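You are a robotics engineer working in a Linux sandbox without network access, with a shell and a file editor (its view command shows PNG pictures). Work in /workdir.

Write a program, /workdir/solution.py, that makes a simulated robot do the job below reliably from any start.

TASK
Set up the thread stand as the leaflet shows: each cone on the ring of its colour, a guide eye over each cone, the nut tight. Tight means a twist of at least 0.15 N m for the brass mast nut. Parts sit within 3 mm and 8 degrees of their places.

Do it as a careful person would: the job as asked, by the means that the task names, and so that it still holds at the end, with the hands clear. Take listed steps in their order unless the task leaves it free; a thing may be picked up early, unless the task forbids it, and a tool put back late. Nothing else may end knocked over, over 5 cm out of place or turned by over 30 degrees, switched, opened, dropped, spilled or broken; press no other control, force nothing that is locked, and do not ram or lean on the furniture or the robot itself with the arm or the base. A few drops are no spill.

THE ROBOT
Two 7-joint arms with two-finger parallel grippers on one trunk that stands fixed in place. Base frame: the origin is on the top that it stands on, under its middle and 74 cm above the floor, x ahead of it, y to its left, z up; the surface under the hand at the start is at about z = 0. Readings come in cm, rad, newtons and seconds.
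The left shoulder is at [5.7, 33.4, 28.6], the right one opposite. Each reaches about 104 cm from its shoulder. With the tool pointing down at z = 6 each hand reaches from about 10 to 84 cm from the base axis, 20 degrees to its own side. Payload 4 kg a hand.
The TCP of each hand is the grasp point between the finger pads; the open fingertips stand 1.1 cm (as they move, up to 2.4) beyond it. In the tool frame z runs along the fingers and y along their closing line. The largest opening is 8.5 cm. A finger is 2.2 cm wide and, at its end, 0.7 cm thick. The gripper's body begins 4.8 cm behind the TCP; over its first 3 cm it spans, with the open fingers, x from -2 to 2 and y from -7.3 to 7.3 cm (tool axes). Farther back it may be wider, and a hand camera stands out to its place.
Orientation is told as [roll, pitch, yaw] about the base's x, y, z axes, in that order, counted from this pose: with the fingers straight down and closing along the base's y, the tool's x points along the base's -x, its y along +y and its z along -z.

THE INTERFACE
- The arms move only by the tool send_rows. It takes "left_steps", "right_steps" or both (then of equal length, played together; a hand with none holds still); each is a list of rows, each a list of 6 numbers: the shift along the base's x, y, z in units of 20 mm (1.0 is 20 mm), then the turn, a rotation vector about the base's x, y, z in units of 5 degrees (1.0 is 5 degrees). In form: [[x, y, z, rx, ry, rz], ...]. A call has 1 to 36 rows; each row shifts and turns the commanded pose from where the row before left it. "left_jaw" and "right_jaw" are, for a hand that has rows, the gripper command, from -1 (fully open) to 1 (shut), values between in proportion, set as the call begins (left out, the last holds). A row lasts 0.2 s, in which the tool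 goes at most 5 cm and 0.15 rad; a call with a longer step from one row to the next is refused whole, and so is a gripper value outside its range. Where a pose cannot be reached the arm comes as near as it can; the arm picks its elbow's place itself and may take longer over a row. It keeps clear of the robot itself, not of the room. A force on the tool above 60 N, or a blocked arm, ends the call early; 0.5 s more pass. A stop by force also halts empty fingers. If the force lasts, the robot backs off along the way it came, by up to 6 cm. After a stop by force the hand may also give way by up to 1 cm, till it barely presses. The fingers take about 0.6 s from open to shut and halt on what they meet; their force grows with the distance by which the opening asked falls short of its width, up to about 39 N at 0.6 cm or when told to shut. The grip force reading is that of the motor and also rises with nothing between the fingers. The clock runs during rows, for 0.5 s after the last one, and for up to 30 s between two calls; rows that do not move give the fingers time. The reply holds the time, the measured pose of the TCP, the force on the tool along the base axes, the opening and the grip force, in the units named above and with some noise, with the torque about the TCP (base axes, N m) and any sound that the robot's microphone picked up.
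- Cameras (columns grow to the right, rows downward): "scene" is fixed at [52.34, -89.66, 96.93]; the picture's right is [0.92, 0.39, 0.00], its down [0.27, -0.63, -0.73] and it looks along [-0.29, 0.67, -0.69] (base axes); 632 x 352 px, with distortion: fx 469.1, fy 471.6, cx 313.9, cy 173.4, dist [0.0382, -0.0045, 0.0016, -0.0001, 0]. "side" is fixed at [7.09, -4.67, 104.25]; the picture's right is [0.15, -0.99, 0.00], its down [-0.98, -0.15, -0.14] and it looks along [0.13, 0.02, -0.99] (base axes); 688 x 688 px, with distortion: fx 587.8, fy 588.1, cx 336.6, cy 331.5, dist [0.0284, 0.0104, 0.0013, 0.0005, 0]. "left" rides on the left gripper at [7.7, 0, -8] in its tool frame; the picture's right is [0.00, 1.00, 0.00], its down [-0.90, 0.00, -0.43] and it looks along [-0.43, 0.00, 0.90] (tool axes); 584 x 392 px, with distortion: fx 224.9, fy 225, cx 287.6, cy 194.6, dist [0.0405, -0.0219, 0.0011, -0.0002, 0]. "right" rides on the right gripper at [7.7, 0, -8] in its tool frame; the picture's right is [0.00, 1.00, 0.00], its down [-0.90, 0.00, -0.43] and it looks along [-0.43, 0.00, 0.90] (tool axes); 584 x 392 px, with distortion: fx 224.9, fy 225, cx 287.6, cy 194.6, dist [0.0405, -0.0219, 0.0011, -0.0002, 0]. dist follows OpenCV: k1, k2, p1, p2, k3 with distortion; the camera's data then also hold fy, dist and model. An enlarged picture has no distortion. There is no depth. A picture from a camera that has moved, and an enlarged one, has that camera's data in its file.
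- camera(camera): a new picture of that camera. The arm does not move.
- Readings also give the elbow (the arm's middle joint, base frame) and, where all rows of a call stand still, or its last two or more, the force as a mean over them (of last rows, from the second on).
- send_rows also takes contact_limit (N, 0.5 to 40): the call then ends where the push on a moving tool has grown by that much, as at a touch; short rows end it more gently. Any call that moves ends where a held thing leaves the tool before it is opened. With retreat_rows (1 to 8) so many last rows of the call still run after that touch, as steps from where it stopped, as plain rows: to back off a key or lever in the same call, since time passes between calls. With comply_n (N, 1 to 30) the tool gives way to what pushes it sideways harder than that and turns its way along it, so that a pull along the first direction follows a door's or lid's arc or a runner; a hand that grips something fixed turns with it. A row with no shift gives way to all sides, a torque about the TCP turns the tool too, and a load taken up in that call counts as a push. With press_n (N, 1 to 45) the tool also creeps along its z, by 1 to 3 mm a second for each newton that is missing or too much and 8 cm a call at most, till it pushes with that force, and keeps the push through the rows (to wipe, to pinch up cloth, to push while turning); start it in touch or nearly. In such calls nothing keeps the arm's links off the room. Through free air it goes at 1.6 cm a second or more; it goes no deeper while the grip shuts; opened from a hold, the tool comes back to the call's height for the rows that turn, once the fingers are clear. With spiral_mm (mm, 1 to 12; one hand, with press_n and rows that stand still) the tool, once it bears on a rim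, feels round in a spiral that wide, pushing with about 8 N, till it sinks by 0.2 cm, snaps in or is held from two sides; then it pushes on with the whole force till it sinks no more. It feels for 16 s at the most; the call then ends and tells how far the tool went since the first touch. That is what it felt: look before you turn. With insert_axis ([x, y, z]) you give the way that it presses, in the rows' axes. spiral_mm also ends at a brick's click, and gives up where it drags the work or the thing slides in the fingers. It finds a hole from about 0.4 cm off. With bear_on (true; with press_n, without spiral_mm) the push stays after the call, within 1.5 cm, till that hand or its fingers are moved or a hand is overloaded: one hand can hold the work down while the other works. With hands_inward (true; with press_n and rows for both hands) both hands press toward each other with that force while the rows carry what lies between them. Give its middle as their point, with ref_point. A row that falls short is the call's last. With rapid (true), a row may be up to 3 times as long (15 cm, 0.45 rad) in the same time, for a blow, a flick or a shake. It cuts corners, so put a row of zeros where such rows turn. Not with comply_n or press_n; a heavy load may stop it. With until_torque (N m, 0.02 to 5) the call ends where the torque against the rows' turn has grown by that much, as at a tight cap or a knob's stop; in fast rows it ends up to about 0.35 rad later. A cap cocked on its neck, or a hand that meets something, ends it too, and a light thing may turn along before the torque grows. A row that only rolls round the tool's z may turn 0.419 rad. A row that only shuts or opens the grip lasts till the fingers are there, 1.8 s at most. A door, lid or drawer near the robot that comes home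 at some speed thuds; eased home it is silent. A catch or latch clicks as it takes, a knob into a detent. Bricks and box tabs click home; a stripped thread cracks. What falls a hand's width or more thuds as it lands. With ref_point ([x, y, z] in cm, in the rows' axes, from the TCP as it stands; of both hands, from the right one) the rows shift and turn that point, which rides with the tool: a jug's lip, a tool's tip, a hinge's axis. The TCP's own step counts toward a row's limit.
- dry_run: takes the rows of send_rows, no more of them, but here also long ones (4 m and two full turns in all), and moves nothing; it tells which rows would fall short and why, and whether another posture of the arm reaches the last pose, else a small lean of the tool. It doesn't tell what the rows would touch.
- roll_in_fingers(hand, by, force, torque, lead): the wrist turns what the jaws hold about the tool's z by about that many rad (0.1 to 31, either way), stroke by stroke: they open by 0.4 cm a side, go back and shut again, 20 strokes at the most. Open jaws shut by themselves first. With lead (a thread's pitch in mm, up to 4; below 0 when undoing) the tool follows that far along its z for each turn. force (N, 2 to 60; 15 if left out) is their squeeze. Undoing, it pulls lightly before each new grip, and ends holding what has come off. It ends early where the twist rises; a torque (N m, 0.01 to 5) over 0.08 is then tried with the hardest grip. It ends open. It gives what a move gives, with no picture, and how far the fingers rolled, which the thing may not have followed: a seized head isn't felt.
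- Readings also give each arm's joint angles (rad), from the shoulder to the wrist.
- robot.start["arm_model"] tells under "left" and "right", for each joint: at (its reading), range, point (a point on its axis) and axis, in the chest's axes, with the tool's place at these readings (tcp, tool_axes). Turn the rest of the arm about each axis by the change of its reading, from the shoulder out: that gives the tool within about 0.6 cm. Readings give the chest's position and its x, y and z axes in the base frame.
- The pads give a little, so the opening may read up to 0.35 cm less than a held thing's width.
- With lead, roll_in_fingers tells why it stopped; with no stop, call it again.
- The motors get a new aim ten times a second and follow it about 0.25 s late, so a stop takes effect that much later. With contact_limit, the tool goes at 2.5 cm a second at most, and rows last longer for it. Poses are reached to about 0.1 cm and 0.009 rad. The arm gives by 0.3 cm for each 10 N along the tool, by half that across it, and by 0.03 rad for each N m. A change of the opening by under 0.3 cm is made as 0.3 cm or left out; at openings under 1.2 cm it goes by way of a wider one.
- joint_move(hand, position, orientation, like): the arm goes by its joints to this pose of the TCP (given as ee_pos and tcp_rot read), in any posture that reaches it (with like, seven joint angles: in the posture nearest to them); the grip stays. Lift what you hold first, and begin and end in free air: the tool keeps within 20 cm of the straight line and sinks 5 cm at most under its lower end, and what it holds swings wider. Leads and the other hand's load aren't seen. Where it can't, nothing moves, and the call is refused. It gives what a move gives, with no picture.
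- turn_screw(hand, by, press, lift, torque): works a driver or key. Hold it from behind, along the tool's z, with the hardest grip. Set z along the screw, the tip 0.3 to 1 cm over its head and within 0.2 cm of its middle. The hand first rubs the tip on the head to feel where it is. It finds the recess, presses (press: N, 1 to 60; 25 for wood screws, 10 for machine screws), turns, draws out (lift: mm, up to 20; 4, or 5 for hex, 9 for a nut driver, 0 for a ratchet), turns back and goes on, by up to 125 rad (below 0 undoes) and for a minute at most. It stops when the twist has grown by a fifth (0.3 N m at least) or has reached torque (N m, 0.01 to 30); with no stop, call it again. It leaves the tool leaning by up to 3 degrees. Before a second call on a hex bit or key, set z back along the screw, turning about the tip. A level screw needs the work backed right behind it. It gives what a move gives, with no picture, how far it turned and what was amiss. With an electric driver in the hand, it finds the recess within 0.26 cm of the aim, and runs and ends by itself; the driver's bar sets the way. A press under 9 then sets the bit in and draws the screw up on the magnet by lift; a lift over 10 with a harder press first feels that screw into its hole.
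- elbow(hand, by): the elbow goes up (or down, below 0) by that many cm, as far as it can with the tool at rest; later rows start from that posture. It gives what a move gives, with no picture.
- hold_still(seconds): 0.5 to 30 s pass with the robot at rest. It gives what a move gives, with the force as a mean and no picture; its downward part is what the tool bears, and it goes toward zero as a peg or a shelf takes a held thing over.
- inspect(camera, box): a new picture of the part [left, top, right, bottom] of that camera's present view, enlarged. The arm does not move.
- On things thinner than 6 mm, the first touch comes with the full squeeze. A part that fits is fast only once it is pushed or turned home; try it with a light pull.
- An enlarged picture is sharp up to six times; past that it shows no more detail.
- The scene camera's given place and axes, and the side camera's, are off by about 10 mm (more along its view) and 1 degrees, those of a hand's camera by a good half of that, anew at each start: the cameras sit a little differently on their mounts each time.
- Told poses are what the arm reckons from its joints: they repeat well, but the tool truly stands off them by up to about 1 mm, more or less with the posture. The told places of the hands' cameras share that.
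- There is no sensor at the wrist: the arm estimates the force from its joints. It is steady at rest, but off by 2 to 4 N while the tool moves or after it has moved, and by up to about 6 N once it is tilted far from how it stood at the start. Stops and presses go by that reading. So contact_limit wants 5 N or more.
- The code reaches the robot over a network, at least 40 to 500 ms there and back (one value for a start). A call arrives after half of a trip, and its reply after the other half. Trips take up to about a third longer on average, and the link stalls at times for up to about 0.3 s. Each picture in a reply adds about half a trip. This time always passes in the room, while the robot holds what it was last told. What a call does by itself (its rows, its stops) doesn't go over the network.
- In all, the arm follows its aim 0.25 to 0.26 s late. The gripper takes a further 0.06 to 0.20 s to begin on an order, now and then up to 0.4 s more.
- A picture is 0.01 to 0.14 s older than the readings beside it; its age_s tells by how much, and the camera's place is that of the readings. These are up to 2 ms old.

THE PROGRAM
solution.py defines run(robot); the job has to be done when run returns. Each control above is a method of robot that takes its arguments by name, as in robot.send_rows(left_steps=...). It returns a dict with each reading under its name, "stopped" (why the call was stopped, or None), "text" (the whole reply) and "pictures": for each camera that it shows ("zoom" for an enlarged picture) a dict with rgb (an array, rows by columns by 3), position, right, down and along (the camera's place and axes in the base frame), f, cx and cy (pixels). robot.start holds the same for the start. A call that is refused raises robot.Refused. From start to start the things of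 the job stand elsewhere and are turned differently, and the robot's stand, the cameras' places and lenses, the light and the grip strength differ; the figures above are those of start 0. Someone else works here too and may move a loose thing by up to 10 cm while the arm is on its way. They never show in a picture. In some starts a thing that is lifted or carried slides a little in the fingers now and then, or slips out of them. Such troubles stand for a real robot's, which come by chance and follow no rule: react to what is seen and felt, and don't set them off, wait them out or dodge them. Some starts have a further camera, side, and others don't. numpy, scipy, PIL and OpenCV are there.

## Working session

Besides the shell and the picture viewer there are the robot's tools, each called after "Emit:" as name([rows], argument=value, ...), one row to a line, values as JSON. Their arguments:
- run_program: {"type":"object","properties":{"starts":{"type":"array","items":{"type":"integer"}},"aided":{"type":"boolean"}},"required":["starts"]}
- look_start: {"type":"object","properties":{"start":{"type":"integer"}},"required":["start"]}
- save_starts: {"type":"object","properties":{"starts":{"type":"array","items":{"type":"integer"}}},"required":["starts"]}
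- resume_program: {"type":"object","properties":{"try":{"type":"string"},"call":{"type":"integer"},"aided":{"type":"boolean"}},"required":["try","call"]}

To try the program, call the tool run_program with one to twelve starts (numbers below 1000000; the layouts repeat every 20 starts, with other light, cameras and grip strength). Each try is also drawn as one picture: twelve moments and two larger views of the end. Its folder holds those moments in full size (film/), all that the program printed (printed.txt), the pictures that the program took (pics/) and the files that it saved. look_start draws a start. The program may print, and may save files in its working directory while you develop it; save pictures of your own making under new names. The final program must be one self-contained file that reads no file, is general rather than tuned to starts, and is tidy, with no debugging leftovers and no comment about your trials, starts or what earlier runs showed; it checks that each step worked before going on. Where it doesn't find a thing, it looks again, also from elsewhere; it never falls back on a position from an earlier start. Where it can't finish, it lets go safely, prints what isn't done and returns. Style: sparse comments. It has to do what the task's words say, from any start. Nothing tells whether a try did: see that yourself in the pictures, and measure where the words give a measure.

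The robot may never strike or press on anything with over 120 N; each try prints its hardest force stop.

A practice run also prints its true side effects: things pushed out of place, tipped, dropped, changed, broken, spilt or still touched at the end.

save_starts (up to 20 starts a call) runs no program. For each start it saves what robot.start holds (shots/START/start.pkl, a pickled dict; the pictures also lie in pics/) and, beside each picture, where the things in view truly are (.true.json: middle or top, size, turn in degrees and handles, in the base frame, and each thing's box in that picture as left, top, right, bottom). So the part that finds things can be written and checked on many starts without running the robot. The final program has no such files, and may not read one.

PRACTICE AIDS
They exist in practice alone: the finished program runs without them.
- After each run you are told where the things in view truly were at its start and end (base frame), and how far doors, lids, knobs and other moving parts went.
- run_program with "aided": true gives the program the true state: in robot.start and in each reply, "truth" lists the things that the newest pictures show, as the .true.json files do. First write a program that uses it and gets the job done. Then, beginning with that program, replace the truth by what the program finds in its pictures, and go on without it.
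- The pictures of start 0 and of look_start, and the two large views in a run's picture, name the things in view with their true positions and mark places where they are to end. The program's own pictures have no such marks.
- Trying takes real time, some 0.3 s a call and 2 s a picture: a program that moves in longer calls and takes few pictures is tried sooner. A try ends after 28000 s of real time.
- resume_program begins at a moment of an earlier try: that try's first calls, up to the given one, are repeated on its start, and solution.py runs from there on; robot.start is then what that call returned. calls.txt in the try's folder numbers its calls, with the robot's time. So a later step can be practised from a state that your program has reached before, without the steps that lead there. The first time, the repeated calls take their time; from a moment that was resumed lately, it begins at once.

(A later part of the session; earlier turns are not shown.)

```bash
cd /workdir; cat dev/src/h_job.py dev/src/i_job.py
```

```text
# Handling parts

LEANS = np.radians([0, 8, 15, 22, 29, 36, 44, -8, -15, -22, -30])
TOUCH = 7.0
CARRY_HEIGHT = 4.5

# Search spans and freedoms for a held part that sits as it was taken, or that has slid.
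AS_TAKEN = {"": ([0.3, 0.2, 0, 0, 0, 0], [0.3, 0.3, 0.15, 0.01, 0.03, 0]),
            "washer": ([0.3, 0.2, 0, 0, 0, 0, 0.08], [0.3, 0.3, 0.008, 0.004, 0.004, 0, 0.1]),
            "guide": ([0.3, 0.2, 0, 0, 0, 0.3], [0.3, 0.3, 0.15, 0.01, 0.03, 0.05]),
            "mast": ([0.1, 0.1, 0, 0, 0.012, 0], [0.04, 0.1, 0.02, 0.01, 0.02, 0])}
SLID = ([0.5, 0, 0.6, 0, 0.25, 0], [0, 0, 0.15, 0, 0.03, 0])


def grip_poses(kind, place, yaws, lean):
    """Poses in which the fingertips hold an upright part; a leaning hand takes it nearer to their lower corner."""
    part = KINDS[kind]
    offset = (0.8 if part.height < 1 else 0.6) * np.clip(lean / 0.25, -1, 1)
    poses = np.zeros((len(yaws), 5))
    poses[:, 3], poses[:, 4] = yaws, lean
    tips = place + (part.tips + (1.1 - abs(offset)) * abs(np.sin(lean))) * UP
    poses[:, :3] = tips - tool_axes(poses) @ [-offset, 0, finger_reach(part.width)]
    return poses


def lift_from(kind, place):
    """How far the hand goes up from a grip at this place for the fingers to clear the part, and the part all else."""
    return max(SAFE_HEIGHT - place[2], KINDS[kind].height - KINDS[kind].tips + 2.5, 5.0)


def load_balls(kind, below):
    """Balls about the TCP that fill a part whose foot hangs `below` under it."""
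    ring = circle([0, 0, 0.5 - below], KINDS[kind].radius, 10)
    core = np.linspace([0, 0, 1.2 - below], [0, 0, 0], 6)
    return np.vstack([np.c_[ring, np.full(10, 0.5)], np.c_[core, np.full(6, 1.2)]])


def best_apart(costs, most):
    """Indices of the lowest finite costs, no two of them close together round the circle."""
    picks = []
    for k in np.argsort(costs):
        if np.isfinite(costs[k]) and len(picks) < most and all(abs(wrap(k - other, len(costs))) > 3 for other in picks):
            picks.append(k)
    return picks


class Handler(Scene):
    """Picks up, carries and puts down upright parts."""

    def __init__(self, robot):
        super().__init__(robot)
        self.held = self.hold = self.lean = self.origin = None
        self.way_out = 0.0
        self.vacated, self.last_seen, self.lost_at = [], [], [AHEAD]
        self.setbacks = Counter()

    def pose_costs(self, arm, poses, lift, obstacles, opening):
        """For each pose, the cost of coming down to it from `lift` above; infinite if that is blocked or out of reach."""
        column = np.concatenate([raised(poses, rise) for rise in (0, 1.5, 3.5, lift / 2, lift)])
        gap = obstacles.clearance(column, opening).reshape(5, -1).min(0)
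        reach = arm.reach_margin(column).reshape(5, -1).min(0)
        parked = Obstacles([], [ball for other in self.resting - {arm} for ball in other.balls()], [])
        twist = arm.to_polar(poses)[:, 3]
        costs = 4 * np.maximum(1.5 - gap, 0) + 0.3 * np.maximum(4 - gap, 0) + np.maximum(3 - reach, 0)
        costs += 3 * ((twist - 2.85) / 2.7) ** 4 + 0.6 * np.maximum(3 - parked.clearance(raised(poses, lift + 4), 8.5), 0)
        return np.where((gap > 0.1) & (reach > 0) & arm.can_take(poses), costs, np.inf)

    def stance_costs(self, arm, thing, lean, without=()):
        """For each of YAWS past the thing's own, the cost of holding it where it stands."""
        poses = grip_poses(thing.kind, thing.place, thing.yaw + YAWS, lean)
        obstacles = self.obstacles(without=[thing, *without], above=thing.place[2] + 0.1)
        costs = self.pose_costs(arm, poses, lift_from(thing.kind, thing.place), obstacles, KINDS[thing.kind].open_width)
        return costs + 4 * self.setbacks[(arm, lean, *thing.place // 2)]

    def note_setback(self, arm, lean, place):
        self.setbacks[(arm, lean, *place // 2)] += 1

    def transfers(self, thing, seat, leans=LEANS):
        """Ways (cost, arm, lean, yaw) to pick the thing up so that it can be put at the seat, the best first."""
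        period = KINDS[thing.kind].period or YAWS[1]
        pairs = np.where(np.abs(wrap(YAWS[:, None] - YAWS, period)) < 0.01, 0, np.inf)
        if thing.kind == "mast":
            pairs[np.abs(wrap(YAWS, SIXTH)) > 0.01] = np.inf
        ways = []
        for arm, lean in product(self.arms, leans):
            picks = self.stance_costs(arm, thing, lean)
            if np.isfinite(picks).any():
                twists = [arm.to_polar(grip_poses(end.kind, end.place, end.yaw + YAWS, lean))[:, 3] for end in (thing, seat)]
                costs = pairs + self.stance_costs(arm, seat, lean, [thing]) + 0.3 * np.abs(twists[0][:, None] - twists[1])
                costs = costs.min(1) + picks + max(9 * lean, -14 * lean) + 1.5 * (arm in self.resting)
                costs += 0.2 * np.abs(twists[0] - arm.to_polar(arm.pose)[3])
                ways += [(costs[k], arm, lean, thing.yaw + YAWS[k]) for k in best_apart(costs, 3)]
        return sorted(ways, key=lambda way: way[0])

    def free_spots(self, thing):
        """Places with room for the thing, where parts have stood or round the base; near and roomy ones first."""
        if thing.kind == "mast":
            return []
        spots = np.vstack([*self.vacated, *(circle(self.base.place, radius, 24) for radius in (15, 19, 23))])
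        gaps = self.obstacles(without=[thing]).gap(spots + 0.3 * UP) - KINDS[thing.kind].radius
        costs = 0.1 * np.linalg.norm(spots[:, :2] - thing.place[:2], axis=1) - np.minimum(gaps, 4)
        costs[:len(self.vacated)] -= 2
        return [Thing(thing.kind, spots[k], thing.yaw, thing.colour) for k in np.argsort(costs) if gaps[k] > 1.0]

    def relays(self, thing, seat, leans):
        """Ways (cost, transfers, spot) to move the thing to a spot from which it can go to the seat, the best first."""
        relays = []
        for spot in self.free_spots(thing)[:30]:
            second = self.transfers(spot, seat, leans)
            first = second and self.transfers(thing, spot)
            if first:
                relays.append((first[0][0] + second[0][0] + 3, first, spot))
        return sorted(relays, key=lambda relay: relay[0])

    def look_down_on(self, arm, thing, load=(), yaws=YAWS, lean=0.0, turn=0.0):
        """Bring the camera straight over a thing, with the hand turned by about `turn`."""
        camera = thing.place * [1, 1, 0] + max(thing.place[2] + KINDS[thing.kind].height + 16.5, SAFE_HEIGHT + 11) * UP
        poses = np.array([arm.camera_pose(camera, yaw, lean) for yaw in yaws])
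        obstacles = self.obstacles(arm, [self.held])
        turning = np.abs(arm.to_polar(poses)[:, 3] - arm.to_polar(arm.pose)[3] - turn)
        costs = np.where(arm.can_take(poses) & (obstacles.clearance(poses, arm.opening, load) > 1.5), turning, np.inf)
        return any(arm.travel(poses[k], obstacles, load, floor=poses[k, 2]) for k in best_apart(costs, 3))

    def seen_from_above(self, arm, thing, test):
        """Whether the test passes in one of three views down on the thing."""
        return any(self.look_down_on(arm, thing, turn=turn) and test(arm, thing) for turn in (0, 1.5, -3))

    def look_again_at(self, place):
        self.last_seen.append(place)
        self.lost_at = [*self.lost_at[-2:], place]

    def forget(self, thing):
        self.things = [other for other in self.things if other is not thing and (thing.kind, other.kind) != ("mast", "block")]
        self.look_again_at(thing.place)

    def lose(self, thing, how="is not where it was"):
        self.forget(thing)
        raise Trouble(f"the {thing.kind} {how}")

    def hover_over(self, thing, ways):
        """Bring a hand over the thing in the first of the ways that its arm can go; gives that way."""
        lift = lift_from(thing.kind, thing.place)
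        for _, arm, lean, yaw in ways[:8]:
            self.use(arm)
            if not arm.mount.any() and thing.kind != "mast":
                self.calibrate(arm, thing, 1.5)
            grip = grip_poses(thing.kind, thing.place, [yaw], lean)[0]
            dbg("pick", thing.kind, thing.place, arm.name, np.degrees([lean, yaw]))
            if arm.travel(raised(grip, lift), self.obstacles(arm), floor=SAFE_HEIGHT + 2.5,
                          then=raised(grip, np.linspace(lift, 0, 4)[:, None]), opening=KINDS[thing.kind].open_width):
                self.way_out = grip[2] + lift
                return arm, lean, yaw
            self.note_setback(arm, lean, thing.place)
        raise Trouble(f"no arm gets to the {thing.kind}")

    def close_on(self, arm, kind):
        """Shut the fingers on a part; where their opening does not bear it out, they open again."""
        part = KINDS[kind]
        arm.set_jaws(part.width - part.squeeze)
        if arm.emptied:
            arm.set_jaws(part.width - part.squeeze)
        dbg("  gripped", arm.opening, arm.read("grasp_force"))
        if part.narrowest < arm.opening < part.width + 0.9:
            return True
        arm.set_jaws(part.open_width)
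        return False

    def pick(self, thing, ways):
        """Take the thing and lift it; gives the arm that holds it."""
        kind, planned = KINDS[thing.kind], thing.place
        arm, lean, yaw = self.hover_over(thing, ways)
        lift = lift_from(thing.kind, thing.place)
        if thing.kind == "mast" and not self.fit(arm, thing, 0.3):
            self.lose(thing)
        for rise, span in ((min(lift, kind.height - kind.tips + 1.5), 1.5), (0, 0.5)):
            if thing.kind != "mast" and not self.measure(arm, thing, span, 0.1, just_seen=not rise):
                self.note_setback(arm, lean, thing.place)
                self.lose(thing)
            if apart(thing.place, planned) > 1.0:
                raise Trouble(f"the {thing.kind} has been moved")
            grip = grip_poses(thing.kind, thing.place, [yaw], lean)[0]
            if rise:
                arm.slide(raised(grip, lift))
            if not arm.slide(raised(grip, rise), contact_limit=TOUCH):
                self.note_setback(arm, lean, thing.place)
                raise Trouble(f"the hand met something on its way to the {thing.kind}")
        if not self.close_on(arm, thing.kind):
            self.note_setback(arm, lean, thing.place)
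            raise Trouble(f"the fingers got no hold of the {thing.kind}")
        self.held, self.lean, self.origin = thing, lean, replace(thing)
        self.hold = Frame((thing.place - arm.place) @ arm.axes,
                          arm.axes.T @ turn_matrix((thing.yaw if kind.period == THIRD else yaw) * UP))
        if thing.kind == "washer":
            self.hold.axes[:, 1] *= 1 - kind.squeeze / kind.width
        self.vacated += [thing.place] * int(thing.place[2] == 0)
        risen = arm.shift_to(grip[2] + CARRY_HEIGHT, 0.9)
        if thing.kind == "washer":
            if not risen:
                arm.shift_to(grip[2] + CARRY_HEIGHT, 0.9)
            self.check_hold(arm, look=True)
        else:
            self.confirm_hold(arm)
        return arm

    def cover(self, arm, thing):
        if self.held:
            self.held.place = self.held_frame(arm).place
        return super().cover(arm, thing)

    def held_frame(self, arm):
        return Frame(arm.place + arm.axes @ self.hold.place, arm.axes @ self.hold.axes)

    def check_hold(self, arm, look=False):
        self.held.place = self.held_frame(arm).place
        doubtful, arm.emptied = look or arm.emptied, False
        if arm.opening < KINDS[self.held.kind].narrowest or doubtful and not self.measure_hold(arm):
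            thing, self.held = self.held, None
            DROP(self, arm, thing)
            arm.set_jaws(KINDS[thing.kind].open_width)
            self.note_setback(arm, self.lean, thing.place * [1, 1, 0])
            self.lose(thing, "slipped out of the fingers")

    def confirm_hold(self, arm):
        self.check_hold(arm)
        if not self.measure_hold(arm):
            self.look_again_at(self.held.place)
            raise Trouble(f"the {self.held.kind} does not sit right in the fingers")

    def measure_hold(self, arm):
        """See how the part sits in the fingers now; a poor picture leaves what a clear one has shown."""
        thing, guess = self.held, self.held_frame(arm)
        kind, outline = KINDS[thing.kind], OUTLINES["held mast" if thing.kind == "mast" else thing.kind]
        if thing.kind == "mast":
            views = [arm.look_at(guess.points(z * UP[None]), margin) for z, margin in ((1.0, 2.5), (MAST_LENGTH - 1, 2.0))]
        else:
            views = [arm.look_at(guess.points(outline[:, :3]), 0.8)]
        best, (span, freedom) = Frame(guess.place, guess.axes), AS_TAKEN.get(thing.kind, AS_TAKEN[""])
        for more_span, more_freedom in ((0, 0), np.pad(SLID, ((0, 0), (0, len(span) - 6)))):
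            frame = fit_outline(views, outline, guess, np.add(span, more_span), np.add(freedom, more_freedom),
                                self.cover(arm, thing), kind.tips + 0.4)
            dbg("  hold", thing.kind, (frame.place - guess.place) @ guess.axes, turn_between(guess.axes / np.linalg.norm(guess.axes, axis=0), frame.axes / np.linalg.norm(frame.axes, axis=0)) @ guess.axes * 1000, "sq %.2f" % (np.linalg.norm(frame.axes[:, 1]) * kind.width), "match %.2f" % frame.match, TRUE(thing, frame))
            between_fingers = (guess.place - frame.place) @ guess.axes[:, 2] < kind.height - kind.tips - 0.1
            if between_fingers and frame.match > best.match + 0.08:
                best = frame
            if best.match > 0.88:
                break
        if best.match > max(LEAST_MATCH.get(thing.kind, 0.62), self.hold.match - 0.25):
            self.hold = Frame((best.place - arm.place) @ arm.axes, arm.axes.T @ best.axes, best.match)
        # The bright mast hardly shows against a pale ground; the opening tells that it is there.
        return thing.kind == "mast" or self.hold.match > 0 and best.match > 0.5

    def pose_for(self, arm, seat, yaw=None):
        """The hand's pose that stands the held part upright at the seat, turned as near to `yaw` as it may be."""
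        pose = np.r_[0, 0, 0, arm.pose[3] if yaw is None else yaw, 0]
        pose[4] = np.arctan2(self.hold.axes[0, 2], -self.hold.axes[2, 2])
        period = KINDS[seat.kind].period
        if period:
            pose[3] += wrap(seat.yaw - Frame(pose[:3], tool_axes(pose) @ self.hold.axes).yaw, period)
        pose[:3] = seat.place - tool_axes(pose) @ self.hold.place
        return pose

    def let_down(self, arm, route, obstacles, load, lowest):
        """The route lowered wherever the table is known to be free, so that a part that slips has not far to fall."""
        path = np.vstack([arm.pose, route])
        heights = path[:, 2].copy()
        free = np.array([0 < k < len(route) and self.is_scanned(circle(pose[:3], 7, 8)) for k, pose in enumerate(path)])
        for z in np.arange(lowest, heights.max())[::-1]:
            trial = at_height(path, np.minimum(path[:, 2], z))
            free &= (obstacles.clearance(trial, arm.opening, load) > 2.5) & (arm.reach_margin(trial) > 1)
< truncated lines 270-317 >
...lf, arm, spots):
        """Stand the held part on the table at the first of the spots that the arm gets to."""
        thing = self.held
        spot = next((spot for spot in spots[:30] if self.carry(arm, spot)), None)
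        if not spot:
            raise Trouble(f"there is no place to put the {thing.kind} down")
        seen = self.measure_hold(arm)
        pose = self.pose_for(arm, spot)
        arm.slide(np.r_[pose[:2], arm.pose[2], pose[3:]])
        if arm.slide(raised(pose, 1.5), contact_limit=TOUCH):
            self.lower(arm, raised(pose, -0.05), 0.3)
        self.check_hold(arm)
        self.let_go(arm)
        thing.place, thing.yaw = spot.place, spot.yaw
        if not seen:
            self.forget(thing)


# The job

ATTEMPTS = 14
NUT_TORQUE, NUT_LEAD = 0.22, 1.0
NUT_START = 2.3


@dataclass(eq=False)
class Step:
    """A part, the kind of thing that takes it, its seat in that thing's frame, and how far it slides on."""
    kind: str
    host: str
    seat: np.ndarray
    entry: float
    colour: str = ""
    part: Thing = None

    def __str__(self):
        return f"{self.colour} {self.kind}".strip()


class Job(Rescuer):
    def __init__(self, robot):
        super().__init__(robot)
        self.steps = [Step("washer", "base", pin + DISC_TOP * UP, 4.0) for pin in PINS]
        self.steps += [Step("holder", "base", pin + 2.2 * UP, 3.2) for pin in PINS]
        self.steps += [Step("cone", "base", pin + 2.2 * UP, 3.4) for pin in PINS]
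        self.steps += [Step("mast", "base", SOCKET_FLOOR * UP, SOCKET_TOP - SOCKET_FLOOR),
                       Step("guide", "mast", MAST_SHOULDER * UP, MAST_LENGTH - MAST_SHOULDER),
                       Step("nut", "guide", NUT_START * UP, MAST_LENGTH - MAST_SHOULDER - NUT_START)]
        self.tight = self.square = self.turned_back = False

    def fitted(self, kind):
        return self.base if kind == "base" else next(step.part for step in self.steps if step.kind == kind)

    def loose(self, kind, colour=""):
        return [thing for thing in self.all_of(kind) if thing not in self.riders and colour in ("", thing.colour)]

    def missing(self):
        wanted = [(step.kind, step.colour) for step in self.steps if not step.part]
        return {kind for kind, colour in wanted if len(self.loose(kind, colour)) < wanted.count((kind, colour))}

    def seat_of(self, step):
        host = self.fitted(step.host)
        return Thing(step.kind, host.place + host.axes @ step.seat, host.yaw, step.colour)

    def tick_off(self, step, part):
        step.part = part
        self.riders.append(part)

    def undone(self):
        return ([f"fitting the {step}" for step in self.steps if not step.part] + ["tightening the nut"] * (not self.tight)
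                + ["setting the guide's eyes over the cones"] * (not self.square))

    def scan_for_missing(self, arm):
        """Scan from where the arm is; tells whether all parts are known now."""
        self.scan(arm, sorted("block" if kind == "mast" else kind for kind in self.missing() | {"cone"}))
        if not self.all_of("mast"):
            self.things += [Thing("mast", block.place + MAST_FOOT_IN_BLOCK * UP) for block in self.all_of("block")[:1]]
        return not self.missing()

    def search(self):
        return any(self.scan_for_missing(arm) for arm in self.lookouts(self.base.place))

    def first_glance(self):
        bases = [base for picture in self.rig.robot.start["pictures"].values() for base in find_bases(View(picture))]
        if bases:
            best = max(bases, key=lambda base: base.score)
            self.move_base(best.place, best.yaw)
            self.base_in_doubt = False
        self.find_leaflets(self.base.place)

    def get_ready(self):
        if self.base_in_doubt:
            self.find_base()
        arm = min(self.arms, key=lambda arm: apart(arm.shoulder, self.base.place))
        self.use(arm)
        view = arm.look_at(circle(self.base.place, DISC_RADIUS), 1.0)
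        colours = [ring_colour(view, self.base.place + self.base.axes @ pin + DISC_TOP * UP) for pin in PINS]
        dbg("rings", colours)
        if sorted(colours) != sorted(RING_COLOURS):
            self.base_in_doubt = True
            raise Trouble("the rings' colours could not be told")
        for step, colour in zip((step for step in self.steps if step.kind == "cone"), colours):
            step.colour = colour
        self.search()
        self.find_leaflets(self.base.place)
        return True

    def check_seats(self, kind):
        """A part that has slipped out may have fallen on to a seat."""
        arm = self.look_round(self.base.place)
        for step in self.steps:
            if arm and step.kind == kind and not step.part and self.sits(arm, self.seat_of(step)):
                self.things.append(self.seat_of(step))
                self.tick_off(step, self.things[-1])
                dbg("  found on its seat:", str(step))

    def vantages(self, kind):
        """Bring a camera over where things were lost and, while one of this kind is missing, to the lookouts."""
        while self.last_seen:
            arm = self.look_round(self.last_seen.pop())
            if arm:
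                yield arm
        lookouts = self.lookouts(self.base.place)
        while kind in self.missing() and (arm := next(lookouts, None)):
            yield arm

    def take_stock(self, step):
        """Find again what has been moved or lost."""
        if self.base_in_doubt:
            self.find_base()
        refuted, self.fallen_balls = [], []
        for count, arm in enumerate(self.vantages(step.kind)):
            self.scan_for_missing(arm)
            if step.kind in self.missing():
                overview = arm.picture(PAST_FINGERS)
                if count == 0:
                    self.check_seats(step.kind)
                if step.kind in self.missing() and step.kind in BODIES:
                    self.rescue(step, overview, refuted)
        if not (step.part or self.loose(step.kind, step.colour)):
            raise Trouble(f"no {step} was found")
        if step.kind == "mast" and not step.part:
            mast = self.loose("mast")[0]
            arms = sorted(self.arms, key=lambda arm: apart(arm.shoulder, mast.place) + 15 * (arm in self.resting))
            if not any(self.use(arm) or self.look_down_on(arm, mast) and self.measure(arm, mast, 1.2) for arm in arms):
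                self.lose(mast)

    def sight_seat(self, arm, step):
        """The seat as the camera of the carrying hand sees it."""
        host = self.fitted(step.host)
        frame = self.fit(arm, host, 0.5, 0.2 * (step.host == "base")) or self.fit(arm, host, 2.5, 0.2)
        if not frame:
            return None
        self.move_base(self.base.place + frame.place - host.place, frame.yaw if host is self.base else self.base.yaw)
        host.yaw = frame.yaw
        return Thing(step.kind, frame.points(step.seat[None])[0], frame.yaw, step.colour)

    def insert(self, arm, step):
        """Put the held part on its seat, over which it hangs; gives the seat."""
        if step.host != "base":
            self.look_down_on(arm, self.fitted("mast"), load_balls(step.kind, 4), arm.pose[3:4], arm.pose[4])
        seat = self.sight_seat(arm, step)
        if not seat:
            self.base_in_doubt = True
            raise Trouble(f"the {step.host} is not where it was")
        self.confirm_hold(arm)
        pose = self.pose_for(arm, seat)
        arm.slide(np.r_[pose[:2], arm.pose[2], pose[3:]])
        hover = step.entry + (2.0 if step.kind == "mast" else 1.0)
        # Fingertips that stand out below a washer meet the disc first; it slides down the rest of its pin.
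        home = seat.place[2] + (1.2 if step.kind == "washer" else 0.25)
        for attempt in range(3):
            if not arm.slide(raised(pose, hover), **({} if attempt else {"contact_limit": TOUCH})):
                self.check_hold(arm)
                raise Trouble(f"the {step} met something on its way")
            if step.host == "base":
                seat = self.sight_seat(arm, step) or seat
            self.confirm_hold(arm)
            pose = self.pose_for(arm, seat)
            arm.slide(raised(pose, step.entry + 0.4), 0.3)
            self.lower(arm, raised(pose, -0.3), 0.25)
            if attempt and self.held.place[2] > home:
                arm.feel_down(3, 8)
                self.check_hold(arm)
            dbg("  inserted: short %.2f" % (self.held.place[2] - seat.place[2]), "F", arm.read("contact_force"))
            if self.held.place[2] < home:
                return seat
            PEEK(self, arm, "stuck")
            arm.shift_to(pose[2] + hover, 0.5)
        raise Trouble(f"the {step} does not go on")

    def sits(self, arm, thing):
        frame = self.fit(arm, thing, 0.5, 0.3)
        return bool(frame) and np.abs(frame.place - thing.place).max() < 0.3

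    def is_seated(self, arm, thing):
        return self.sits(arm, thing) or self.seen_from_above(arm, thing, self.sits)

    def fit_part(self, step):
        STATE(self, step)
        self.take_stock(step)
        if step.part:
            return True
        seat, leans = self.seat_of(step), LEANS if step.host == "base" else LEANS[:1]
        options = [(thing, self.transfers(thing, seat, leans)) for thing in self.loose(step.kind, step.colour)]
        thing, ways = min(options, key=lambda option: option[1][0][0] if option[1] else np.inf)
        if not ways or ways[0][0] > 12:
            relays = self.relays(thing, seat, leans)
            if relays and (not ways or relays[0][0] < ways[0][0]):
                self.put_aside(self.pick(thing, relays[0][1]), [spot for _, _, spot in relays])
                return False
        arm = self.pick(thing, ways)
        if not self.carry(arm, seat, max(CARRY_HEIGHT, step.entry + 1.5)):
            raise Trouble(f"the {arm.name} arm does not get the {step} to its seat")
        seat = self.insert(arm, step)
        thing.place, thing.yaw = seat.place, seat.yaw
        if step.kind == "nut":
            self.held = None
            self.screw_down(arm)
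        else:
            self.let_go(arm)
            if not self.is_seated(arm, thing):
                self.lose(thing, "does not sit in its place")
        self.tick_off(step, thing)
        return True

    def reach_for(self, arm, thing):
        """Bring the open fingers round a part on top of the mast; gives the hand's pose there."""
        costs = self.stance_costs(arm, thing, 0, [self.fitted(kind) for kind in ("mast", "guide", "nut")])
        costs += np.abs(wrap(thing.yaw + YAWS - arm.pose[3]))
        _, _, yaw = self.hover_over(thing, [(0, arm, 0, thing.yaw + YAWS[k]) for k in best_apart(costs, 3)])
        grip = grip_poses(thing.kind, thing.place, [yaw], 0)[0]
        if not arm.slide(grip, contact_limit=TOUCH):
            raise Trouble(f"the hand met something on its way to the {thing.kind}")
        return grip

    def screw_down(self, arm):
        """Run the nut down until it takes the torque, and go up; the fingers are round it."""
        STATE(self, "screw down")
        for _ in range(5):
            reply = self.rig.call("roll_in_fingers", hand=arm.name, by=31, force=20, torque=NUT_TORQUE, lead=NUT_LEAD)
            dbg("  roll", arm.place, arm.read("tcp_rot"), reply["text"][reply["text"].find("fingers rolled"):].replace("\n", "; "))
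            arm.resync()
            PEEK(self, arm, "rolled")
            self.tight = "torque asked" in (reply["stopped"] or "")
            if self.tight:
                break
        self.back_out()

    def confirm_nut(self, step):
        """The nut has to have taken the torque and to sit on the guide; else it is turned on, or fitted anew."""
        STATE(self, "confirm nut")
        if not step.part:
            self.fit_part(step)
            return False
        arm, nut = self.arm, step.part
        nut.place = self.fitted("guide").place + KINDS["guide"].height * UP
        self.tight = self.tight and self.is_seated(arm, nut)
        if self.tight:
            return True
        nut.place = nut.place + 0.35 * UP
        frame = self.look_down_on(arm, nut) and self.fit(arm, nut, 0.6, 0.4)
        if not frame:
            step.part = None
            self.riders.remove(nut)
            self.lose(nut, "is not on the mast")
        nut.place = frame.place
        self.reach_for(arm, nut)
        self.screw_down(arm)
        return False

    def square_up(self):
        """Tightening turns mast and guide to the end of their play: turn them back by the guide's hub."""
        STATE(self, "square up")
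        arm, guide = self.arm, self.fitted("guide")
        if not self.seen_from_above(arm, guide, lambda arm, guide: self.measure(arm, guide, 0.6, 0.3)):
            raise Trouble("the guide was not seen on the mast")
        error = wrap(guide.yaw - self.base.yaw, THIRD)
        dbg("  guide is off by %.1f deg" % np.degrees(error))
        self.square = abs(error) < np.radians(5.0 if self.turned_back else 2.2)
        if not self.square:
            self.turned_back = True
            grip = self.reach_for(arm, guide)
            arm.set_jaws(KINDS["guide"].width - 0.3)
            arm.follow(grip - np.linspace(0, 0.85 * error, 5)[1:, None] * np.eye(5)[3])
            arm.set_jaws(KINDS["guide"].open_width)
            self.back_out()
        return self.square

    def recover(self):
        """Get the hand up and empty."""
        if self.arm:
            self.back_out()
        if self.held:
            self.check_hold(self.arm)
            self.note_setback(self.arm, self.lean, self.origin.place)
            self.put_aside(self.arm, [self.origin, *self.free_spots(self.held)])

    def keep_at(self, action, *arguments):
        """Repeat an action until it tells that it is done."""
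        for _ in range(ATTEMPTS):
            try:
                self.recover()
                if action(*arguments):
                    return
            except Trouble as trouble:
                dbg("TROUBLE", trouble)
                print(f"Trying again: {trouble}.")
        raise Trouble("too many attempts failed")

    def clear_hands(self):
        for arm in self.arms:
            self.rest(arm)
        return True


def run(robot):
    job = Job(SPY(robot))
    try:
        RESTORE(job) or job.first_glance()
        RESTORED() or job.keep_at(job.get_ready)
        for step in job.steps:
            if not step.part:
                job.keep_at(job.fit_part, step)
        job.keep_at(job.confirm_nut, job.steps[-1])
        job.keep_at(job.square_up)
    except Trouble as trouble:
        print(f"Giving up: {trouble}.")
    try:
        job.keep_at(job.clear_hands)
    except Trouble:
        print("The hands could not be got clear.")
    print("Not done: " + ", ".join(job.undone()) + "." if job.undone() else "The thread stand is set up.")
    dbg("END", job.undone(), job.rig.readings["t"], FINAL(job))
```

```bash
cd /workdir; cat dev/src/g_scene.py
```

```text
# Knowing where things are

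SAFE_HEIGHT = 13.5
AHEAD = np.array([24.0, 0, 0])
YAWS = np.arange(48) * 2 * np.pi / 48
NEAREST_FIRST = np.array(sorted(wrap(YAWS[::4]), key=abs))
TILES = [[x, y, x + 219, y + 147] for x, y in product((0, 182, 365), (0, 105))]
LOOKOUTS = [[(31, 18, 42, 0, 0), (25, 19, 36, 0, 0.28)],
            [(36, 52, 42, 0.8, 0), (44, 6, 42, 0, 0.2), (8, 14, 36, -1.5, 0.2), (16, 62, 42, 1.5, 0.1), (52, 34, 42, 0, 0.3)]]
PARKING_BEARINGS = np.radians([-25, -10, 10, 35, 55, 80, 110])
CALIBRATION_VIEWS = [(0.7, (1, 9, 33)), (2.1, (-13, -9, 36)), (3.5, (-12, 9, 32)), (4.9, (1, -9, 34))]
LEAST_MATCH = {"base": 0.55, "block": 0.55, "cone": 0.5, "mast": 0.6}


class Scene:
    """What is known of the table, and the ways to look at it."""

    def __init__(self, robot):
        self.rig = Rig(robot)
        self.arms = [Arm(self.rig, name) for name in HANDS]
        self.base, self.base_in_doubt = Thing("base", AHEAD), True
        self.things, self.riders, self.leaflets = [self.base], [], []
        self.arm, self.resting = None, set()
        self.scanned, self.fallen_balls = [], []

    def obstacles(self, arm=None, without=(), above=0.0):
        posts = [post for thing in self.things if thing not in without for post in thing.posts() if post[4] > above]
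        balls = [ball for other in self.arms if arm and other is not arm for ball in other.balls()]
        return Obstacles(ROBOT_POSTS + posts, balls + self.fallen_balls, self.leaflets)

    def cover(self, arm, thing):
        """What may hide the thing from the arm's camera."""
        around = self.obstacles(without=[thing], above=thing.place[2] + 0.1)
        balls = hand_balls(arm.opening)
        return Obstacles(around.posts, np.c_[arm.place + balls[:, :3] @ arm.axes.T, balls[:, 3]], [])

    def go_to_any(self, arm, poses, margin=2.0):
        """Take the first of the poses that is clear and in reach."""
        poses, obstacles = np.array(poses, float), self.obstacles(arm)
        fit = arm.can_take(poses) & (obstacles.clearance(poses, 8.5) > margin)
        return any(arm.travel(pose, obstacles, floor=SAFE_HEIGHT + 2.5) for pose in poses[fit][:5])

    def rest(self, arm):
        """Park the arm high up, away from the work and from the wall."""
        if arm in self.resting:
            return
        twist = np.clip(arm.to_polar(arm.pose)[3], 1.0, 4.5)
        polar = np.array(list(product((30, 22), arm.side * PARKING_BEARINGS, (42, 54), (twist, 1.5, 3, 4.5), [0])))
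        poses = arm.from_polar(polar)
        away = np.linalg.norm(poses[:, :3] - self.base.place, axis=1)
        costs = np.abs(polar[:, 3] - twist) + 2 * np.abs(polar[:, 1] - arm.side) + 0.2 * polar[:, 2] - 0.05 * polar[:, 0]
        costs -= 0.5 * np.minimum(away, 55) + 2 * np.minimum(self.obstacles(arm).clearance(poses, 8.5), 8)
        poses, bearings = poses[np.argsort(costs)], polar[np.argsort(costs), 1]
        if not any(self.go_to_any(arm, poses[bearings == bearing], 3.0) for bearing in dict.fromkeys(bearings)):
            raise Trouble(f"the {arm.name} arm has no way out")
        self.resting.add(arm)

    def use(self, arm):
        self.rest(next(other for other in self.arms if other is not arm))
        self.resting.discard(arm)
        self.arm = arm
        if not (arm.calibrated or self.base_in_doubt) and apart(arm.shoulder, self.base.place) < 68:
            arm.calibrated = self.calibrate(arm, self.base, 5.0)
            if not arm.calibrated:
                self.base_in_doubt = True
                raise Trouble("the base was not seen well enough to set the camera by")

    def calibrate(self, arm, thing, span):
        """Fit the camera's true place on the hand to pictures of a thing from four sides; tells whether they agree."""
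        views, edges, outline = [], [], OUTLINES[thing.kind]
        turning = 0.1 * (KINDS[thing.kind].period > 0)
        bearing = np.arctan2(*(thing.place - arm.shoulder)[1::-1])
        for twist, (ahead, aside, height) in sorted(CALIBRATION_VIEWS, reverse=bool(arm.to_polar(arm.pose)[3] > 2.8)):
            yaws = bearing + arm.side * (twist + np.array([0, 0.3, -0.3]))
            poses = [arm.camera_pose(thing.place + turn_matrix(yaw * UP) @ [ahead, mirror * aside, height + rise], yaw)
                     for rise in (0, 7) for mirror in (1, -1) for yaw in yaws]
            if self.go_to_any(arm, poses):
                frame, cover = Frame(thing.place, thing.axes), self.cover(arm, thing)
                view = arm.look_at(frame.points(outline[:, :3]), span)
                frame = fit_outline([view], outline, frame, [span, span, 0.6 * (span < 3), 0, 0, turning * span / 2],
                                    [1, 1, 1.5, 0.02, 0.02, turning], cover)
                dbg("  calibration view", thing.kind, "match %.2f" % frame.match, TRUE(thing, frame))
                if frame.match > LEAST_MATCH.get(thing.kind, 0.62):
                    views.append(view)
                    edges.append(find_edges(view, visible_rows(view, outline, frame, cover), frame, 3))
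                    self.note(thing, frame)
                    span = 2.0
        if len(views) < 2:
            return False
        frame, mount, spread = fit_mount(views, edges, Frame(thing.place, thing.axes), turning)
        dbg("  mount", arm.name, mount[:3], mount[3:] * 1000, len(views), "spread %.2f" % spread, TRUE(thing, frame))
        if spread < 0.6:
            self.note(thing, frame)
            arm.mount = mount
        return spread < 0.6

    def fit(self, arm, thing, span, rise=0.0, just_seen=False):
        """Where the thing stands, within `span` cm of where it is thought to, or None."""
        frame, outline = Frame(thing.place, thing.axes), OUTLINES[thing.kind]
        period = KINDS[thing.kind].period
        view = arm.look_at(frame.points(outline[:, :3]), span + 0.5)
        turn = min(period / 2, {"base": 0.25 * span, "guide": 0.3}.get(thing.kind, period))
        depth, rise = (0.3 * (rise > 0.25), rise) if arm.calibrated else (1.2, 1.5)
        frame = fit_outline([view], outline, frame, [span, span, depth, 0, 0, turn],
                            [1, 1, rise, 0, 0, 0.1 * (period > 0)], self.cover(arm, thing))
        dbg("  fit", thing.kind, thing.colour, frame.place, "yaw %.3f match %.2f" % (frame.yaw, frame.match), TRUE(thing, frame))
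        if thing.kind == "cone" and cone_colour(view, frame.place + KINDS["cone"].height * UP)[0] != thing.colour:
            return None
        confirmed = just_seen and apart(frame.place, thing.place) < 0.15
        return frame if frame.match > (0.45 if confirmed else LEAST_MATCH.get(thing.kind, 0.62)) else None

    def note(self, thing, frame):
        if thing is self.base:
            self.move_base(frame.place, frame.yaw)
        else:
            thing.place, thing.yaw = np.r_[frame.place[:2], thing.place[2]], frame.yaw

    def measure(self, arm, thing, span, rise=0.0, just_seen=False):
        frame = self.fit(arm, thing, span, rise, just_seen)
        if frame:
            self.note(thing, frame)
        return frame is not None

    def is_new(self, found, camera):
        room = Obstacles(ROBOT_POSTS, [], self.leaflets)
        if room.gap(np.linspace(found.place + KINDS[found.kind].height * UP, camera, 30)).min() < -1.2:
            return False
        if found.kind in BODIES and apart(found.place, self.base.place) < DISC_RADIUS + KINDS[found.kind].radius - 0.5:
            return False
        return all(apart(found.place, thing.place) > 0.8 * max(KINDS[thing.kind].radius, KINDS[found.kind].radius) + 1
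                   for thing in self.things)

    def scan(self, arm, kinds):
        """Add the things of these kinds that the arm's camera shows from where it is."""
        views = [arm.picture(box) for box in TILES]
        self.scanned += [view.on_level(view.size * CORNERS, KINDS["cone"].height)[:, :2].astype(np.float32) for view in views]
        found = [thing for view in views for kind in kinds for thing in FINDERS[kind](view)]
        refuted = []
        for thing in sorted(found, key=lambda thing: (-KINDS[thing.kind].height, -thing.score)):
            doubts = sum(other.kind == thing.kind and apart(other.place, thing.place) < 1 for other in refuted)
            if not doubts and self.is_new(thing, views[0].place):
                (self.things if self.measure(arm, thing, 0.8) else refuted).append(thing)

    def is_scanned(self, points):
        return all(any(cv2.pointPolygonTest(area, (x, y), False) >= 0 for area in self.scanned) for x, y, _ in points)

    def look_round(self, place):
        """Bring a camera over the surroundings of a place; gives its arm, or None."""
        for arm in sorted(self.arms, key=lambda arm: apart(arm.shoulder, place) + 25 * (arm in self.resting)):
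            self.use(arm)
            poses = [arm.camera_pose(place * [1, 1, 0] + height * UP - back * heading(yaw), yaw, lean)
                     for height, back, lean in ((36, 7, 0), (44, 8, 0), (36, 16, -0.2), (36, -3, 0.3))
                     for yaw in arm.pose[3] + NEAREST_FIRST]
            if self.go_to_any(arm, poses, 3.0):
                return arm

    def lookouts(self, near):
        """Bring the cameras to one lookout after another; yields the arm that is there."""
        for lookouts, arm in product(LOOKOUTS, sorted(self.arms, key=lambda arm: apart(arm.shoulder, near))):
            for x, y, z, yaw, lean in lookouts:
                self.use(arm)
                poses = [(x - back, arm.side * y, z, arm.side * (yaw + turn), lean)
                         for back in (0, 6) for turn in (0, 0.6, 1.2)]
                dbg("lookout", arm.name, x, y)
                if self.go_to_any(arm, poses, 4.0):
                    yield arm

    def move_base(self, place, yaw):
        """Note a new pose of the base, for it and for what is fitted on it."""
        old_place, turn = self.base.place, wrap(yaw - self.base.yaw, THIRD)
        for thing in (self.base, *self.riders):
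            thing.place = place * [1, 1, 0] + turn_matrix(turn * UP) @ (thing.place - old_place)
            thing.yaw += turn

    def spot_base(self, arm):
        """Whether the arm's camera shows the base, where it was or anywhere else."""
        known = Thing("base", self.base.place, self.base.yaw)
        for guess in (*sorted(find_bases(arm.picture()), key=lambda base: -base.score), known):
            self.move_base(guess.place, guess.yaw)
            if self.measure(arm, self.base, 1.5):
                return True
        return False

    def find_base(self):
        doubted, self.base_in_doubt = self.base.place, True
        arm = self.look_round(doubted)
        if not (arm and self.spot_base(arm) or any(self.spot_base(arm) for arm in self.lookouts(doubted))):
            raise Trouble("the base was not found")
        self.base_in_doubt = False

    def all_of(self, kind):
        return [thing for thing in self.things if thing.kind == kind]

    def find_leaflets(self, near):
        views = [View(self.rig.call("camera", camera=name)["pictures"][name]) for name in self.rig.robot.start["pictures"]]
        leaflet, score = find_leaflet(views, near)
        dbg("leaflet", np.array(leaflet), "%.2f" % score, TRUE_LEAFLET(leaflet))
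        if score > 0.8:
            self.leaflets = [leaflet] + [other for other in self.leaflets if apart(other, leaflet) > LEAFLET_WIDTH / 2]
```

```bash
cd /workdir; sed -n 262,320p dev/src/h_job.py; cat dev/src/h_rescue.py
```

```text
    def let_down(self, arm, route, obstacles, load, lowest):
        """The route lowered wherever the table is known to be free, so that a part that slips has not far to fall."""
        path = np.vstack([arm.pose, route])
        heights = path[:, 2].copy()
        free = np.array([0 < k < len(route) and self.is_scanned(circle(pose[:3], 7, 8)) for k, pose in enumerate(path)])
        for z in np.arange(lowest, heights.max())[::-1]:
            trial = at_height(path, np.minimum(path[:, 2], z))
            free &= (obstacles.clearance(trial, arm.opening, load) > 2.5) & (arm.reach_margin(trial) > 1)
            heights[free] = trial[free, 2]
        rows_apart = np.abs(np.arange(len(path)) - np.arange(len(path))[:, None])
        path = at_height(path, np.minimum(path[:, 2], (heights - 3 * np.maximum(rows_apart - 1, 0)).max(1)))
        moving = np.abs(wrap(np.diff(path, axis=0))).max(1) > 0.002
        dbg("    let down", path[1:][moving, 2] - lowest + CARRY_HEIGHT)
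        return path[1:][moving] if moving.any() else route

    def carry(self, arm, seat, above=CARRY_HEIGHT):
        """Bring the held part over the seat."""
        thing, lift = self.held, lift_from(seat.kind, seat.place)
        costs = self.stance_costs(arm, seat, self.lean, [thing])
        poses = np.array([self.pose_for(arm, seat, seat.yaw + yaw) for yaw in YAWS])
        costs = costs[np.round((poses[:, 3] - seat.yaw) / YAWS[1]).astype(int) % len(YAWS)]
        costs += 0.3 * np.abs(arm.to_polar(poses)[:, 3] - arm.to_polar(arm.pose)[3]) + np.abs(poses[:, 3] - seat.yaw - YAWS)
        below = poses[0, 2] - seat.place[2]
        obstacles, load = self.obstacles(arm, [thing]), load_balls(seat.kind, below)
        for k in best_apart(costs, 4):
            arrived = arm.travel(raised(poses[k], above), obstacles, load, floor=SAFE_HEIGHT + below,
                                 then=raised(poses[k], np.linspace(0, lift, 4)[:, None]),
                                 reshape=lambda route: self.let_down(arm, route, obstacles, load, CARRY_HEIGHT + below))
            self.check_hold(arm)
            if arrived:
                self.way_out = poses[k, 2] + lift
                return True
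        self.note_setback(arm, self.lean, seat.place)
        return False

    def lower(self, arm, pose, step):
        """Go down to the pose or to a touch, also where the part shifts in the fingers on the way."""
        for _ in range(3):
            arm.slide(pose, step, contact_limit=TOUCH)
            interrupted = arm.emptied
            self.check_hold(arm)
            if not interrupted:
                break

    def let_go(self, arm):
        """Open the fingers where the part stands and go straight up."""
        thing, self.held = self.held, None
        arm.set_jaws(KINDS[thing.kind].width + 1.2)
        self.back_out()

    def back_out(self):
        if self.way_out > self.arm.pose[2]:
            self.arm.shift_to(self.way_out)
        self.way_out = 0.0

    def put_aside(self, arm, spots):
        """Stand the held part on the table at the first of the spots that the arm gets to."""
        thing = self.held
        spot = next((spot for spot in spots[:30] if self.carry(arm, spot)), None)
# Standing a fallen part up

PICK_LEANS = np.radians(np.arange(-35, 60, 10))
PUT_LEANS = {"washer": (-0.6, 1.0), "holder": (-0.6, 1.15), "cone": (-0.7, 1.3)}
LYING = 1.67
GRIPS_OVER_MIDDLE = {"washer": [0.0], "holder": [0.2, -0.8, 1.0], "cone": [1.3, -1.0, 3.0, -2.5]}
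LEAST_AGREEMENT = {"washer": 0.6, "holder": 0.43, "cone": 0.4}
PAST_FINGERS = [95, 0, 489, 264]


class Rescuer(Handler):
    """Finds a part that has fallen out of the fingers, and stands it on the table again."""

    def could_lie_at(self, points, kind, camera, near, within):
        """Whether the points are in the open near one of some places, and not in line with a known thing that looks alike."""
        free = Obstacles(ROBOT_POSTS, [], self.leaflets).gap(points) > -0.5
        free &= np.linalg.norm((points[..., None, :] - near)[..., :2], axis=-1).min(-1) < within
        for thing in self.things:
            if thing.kind == kind or (kind, thing.kind) == ("holder", "base"):
                middle = thing.place + KINDS[thing.kind].height / 2 * UP
                free &= np.linalg.norm(np.cross(middle - camera, unit(points - camera)), axis=-1) > 1.2
        return free

    def lies_in(self, views, overview, step, near, within):
        silhouettes = Silhouettes(views, typical(np.log(overview.rgb + 6)), step.kind, step.colour, self.base.place)
        return silhouettes.search(lambda points: self.could_lie_at(points, step.kind, views[0].place, near, within))

    def examine(self, step, place):
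        """How the step's part lies near a place, as close views from three sides tell; None if it is not there."""
        arm = self.look_round(place)
        if not arm:
            return None
        overview, views = arm.picture(), []
        for offset in ([-3, -8, 25], [-11, 0, 24], [-3, 8, 25]):
            poses = [arm.camera_pose(place + turn_matrix(yaw * UP) @ offset, yaw) for yaw in arm.pose[3] + NEAREST_FIRST]
            if self.go_to_any(arm, poses):
                views.append(arm.look_at(place, KINDS[step.kind].height / 2 + 4))
        found = self.lies_in(views, overview, step, [place], 3) if len(views) > 1 else []
        LIE(self, step, place, overview, views, found)
        for lie, score in found[:1]:
            if (washer_match(views, lie) if step.kind == "washer" else score) > LEAST_AGREEMENT[step.kind]:
                return lie
        return None

    def as_standing(self, step, lie):
        """The part as a thing to be picked up as usual, if it has landed upright on the table."""
        thing = Thing(step.kind, lie[:3] * [1, 1, 0], colour=step.colour)
        upright = (abs(lie[5]) if step.kind == "washer" else lie[5]) > 0.99 and lowest(step.kind, lie) < 1.2
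        return thing if upright and self.is_new(thing, self.arm.place) and self.measure(self.arm, thing, 0.5, 0.3) else None

    def leaning_costs(self, arm, kind, poses, obstacles):
        """The wrist leans best to the side."""
        costs = self.pose_costs(arm, poses, SAFE_HEIGHT, obstacles, KINDS[kind].open_width)
        return costs + 8 * np.maximum(np.abs(np.sin(poses[:, 4]) * np.cos(arm.to_polar(poses)[:, 3])) - 0.3, 0)

    def righting_grips(self, kind, lie):
        """Ways (arm, pose, lean) to grip the part across its level diameter, the best first.

        At that lean of the hand it is upright, or else on its side, to be stood up in a second go. A holder in a
        corner may also be taken by its ends.
        """
        part, middle = KINDS[kind], lie[:3]
        axis = lie[3:] * (np.sign(lie[5]) if kind == "washer" else 1)
        yaws = np.arctan2(axis[1], axis[0]) + YAWS
        askew = np.abs(heading(yaws + np.pi / 2) @ axis)
        yaws = yaws[(askew < 0.1) | (askew > 0.97) & (kind == "holder")]
        tilts = [0] if kind == "washer" else [0, LYING, -LYING]
        options = product(yaws, PICK_LEANS, (0.2, 0.5, 0.9), tilts, GRIPS_OVER_MIDDLE[kind])
        yaws, leans, depths, tilts, alongs = np.array(list(options)).T
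        poses = np.c_[middle + np.outer(alongs, axis), yaws, leans]
        poses[:, :3] += tool_axes(poses)[:, :, 2] * (depths - finger_reach(part.width))[:, None]
        askew = np.abs(heading(yaws + np.pi / 2) @ axis)
        wanted = np.where(askew > 0.5, 0, wrap(leans + tilts - np.arctan2(heading(yaws) @ axis, axis[2])))
        put_leans = np.clip(wanted, *PUT_LEANS[kind])
        awry = np.abs(wanted - put_leans)
        costs = np.where((awry < 0.25) & ((askew < 0.5) | (tilts == 0)), 14 * awry + 18 * askew - 3 * depths, np.inf)
        costs += 13 * (tilts != 0) + 4 * leans**2 + 3 * put_leans**2 - 5 * (leans.clip(max=0) + put_leans.clip(max=0))
        costs += 6 * (alongs != alongs[0]) + np.abs(alongs - alongs[0])
        obstacles = Obstacles([*self.obstacles().posts, (*middle[:2], 50, 0, 0)], body_balls(kind, lie), self.leaflets)
        ways = {}
        for arm in self.arms:
            totals = costs + self.leaning_costs(arm, kind, poses, obstacles) + 1.5 * (arm in self.resting)
            totals += [4 * self.setbacks[(arm, lean, *middle // 2)] for lean in leans]
            for k in np.argsort(totals)[:np.isfinite(totals).sum()]:
                sort = (arm, tilts[k], alongs[k], yaws[k] // 1, leans[k] // 0.35)
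                ways.setdefault(sort, (totals[k], arm, poses[k], put_leans[k]))
        return [way[1:] for way in sorted(ways.values(), key=lambda way: way[0])]

    def righting_puts(self, arm, kind, lie, grip, lean):
        """Poses at this lean that put the gripped part down on a free spot, the best first."""
        spots, obstacles = self.free_spots(Thing(kind, lie[:3]))[:15], self.obstacles()
        poses = np.array([[*spot.place, yaw, lean] for spot, yaw in product(spots, YAWS[::3])])
        middles, axes = np.einsum("nij,kj->kni", tool_axes(poses), np.array([lie[:3] - grip[:3], lie[3:]]) @ tool_axes(grip))
        poses[:, 2] -= lowest(kind, np.c_[poses[:, :3], axes])
        room = obstacles.gap(body_points(kind, np.c_[poses[:, :3], axes])).min(1)
        regrips = np.c_[poses[:, :3] + axes + UP, np.arctan2(-axes[:, 1], -axes[:, 0]), np.full(len(poses), -0.4)]
        poses[:, :3] -= middles
        twists = arm.to_polar(poses)[:, 3]
        costs = self.leaning_costs(arm, kind, poses, obstacles) + np.arange(len(poses)) / 100 - np.minimum(room, 4)
        costs += 2 * np.abs(np.cos(twists)) + 0.5 * np.abs(twists - arm.to_polar(grip)[3])
        if abs(axes[0, 2]) < 0.5:
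            costs += np.min([self.leaning_costs(other, kind, regrips, obstacles) for other in self.arms], 0).clip(0, 20)
        costs = np.where(room > 1, costs, np.inf).reshape(len(spots), -1)
        picks = [row * costs.shape[1] + k for row in np.argsort(costs.min(1))[:3] for k in best_apart(costs[row], 3)]
        return poses[sorted(picks, key=costs.ravel().take)]

    def make_room(self, kind, lie):
        """Move the nearest of the stand's loose parts away from a fallen one."""
        near = [thing for thing in self.things if thing not in self.riders and apart(thing.place, lie) < 14
                and (thing.kind in ("washer", "holder", "guide", "nut") or thing.colour in RING_COLOURS)]
        if near:
            thing = min(near, key=lambda thing: apart(thing.place, lie) - KINDS[thing.kind].height / 2)
            self.fallen_balls = body_balls(kind, lie)
            spots = [spot for spot in self.free_spots(thing) if apart(spot.place, lie) > 18]
            ways = next(filter(None, (self.transfers(thing, spot) for spot in spots[:30])), [])
            self.put_aside(self.pick(thing, ways), spots)

    def stand_up(self, kind, lie):
        """Take the fallen part and turn it in the air; where it is put down is to be looked at again."""
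        opening, swing = KINDS[kind].open_width, KINDS[kind].height / 2 + 2.5
        self.look_again_at(lie[:3])
        for arm, grip, lean in self.righting_grips(kind, lie)[:12]:
            self.use(arm)
            obstacles, above = self.obstacles(arm), raised(grip, SAFE_HEIGHT + swing - grip[2])
            puts = self.righting_puts(arm, kind, lie, grip, lean)
            dbg("  righting", arm.name, grip[:3], np.degrees([*grip[3:], lean]), len(puts))
            if len(puts) and arm.travel(above, obstacles, floor=above[2], then=np.linspace(above, grip, 5), opening=opening):
                paths = [arm.trace(arm.to_polar([above, raised(put, above[2] - put[2]), put])) for put in puts]
                puts = [put for put, path in zip(puts, paths) if not arm.falls_short(path)]
                if puts:
                    break
        else:
            self.make_room(kind, lie)
            raise Trouble(f"the fallen {kind} was hemmed in")
        self.note_setback(arm, grip[4], lie[:3])
        self.way_out = above[2]
        if not (arm.slide(raised(grip, swing + 1)) and arm.slide(grip, contact_limit=TOUCH) and self.close_on(arm, kind)):
            raise Trouble(f"the fingers got no hold of the fallen {kind}")
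        PEEK(self, arm, "gripped")
        arm.shift_to(above[2], 1.2)
        for put in (*puts, grip):
            if arm.travel(raised(put, 3), obstacles, [[0, 0, 0, swing]], floor=above[2], then=put[None]):
                arm.slide(raised(put, -0.5), 0.3, contact_limit=TOUCH)
                break
        PEEK(self, arm, "put")
        self.look_again_at(arm.place)
        arm.set_jaws(opening)
        self.back_out()

    def rescue(self, step, overview, refuted):
        """Look in an overview for the step's part lying fallen, and set it right."""
        for guess, score in self.lies_in([overview], overview, step, self.lost_at, 35):
            dbg("  candidate", guess, "%.2f" % score)
            if score > LEAST_AGREEMENT[step.kind] - 0.05 and all(apart(guess, place) > 2.5 for place in refuted):
                lie = self.examine(step, guess[:3])
                if lie is None:
                    refuted.append(guess)
                elif thing := self.as_standing(step, lie):
                    self.things.append(thing)
                    return
                else:
                    self.stand_up(step.kind, lie)
                    raise Trouble(f"the {step} had fallen")
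```

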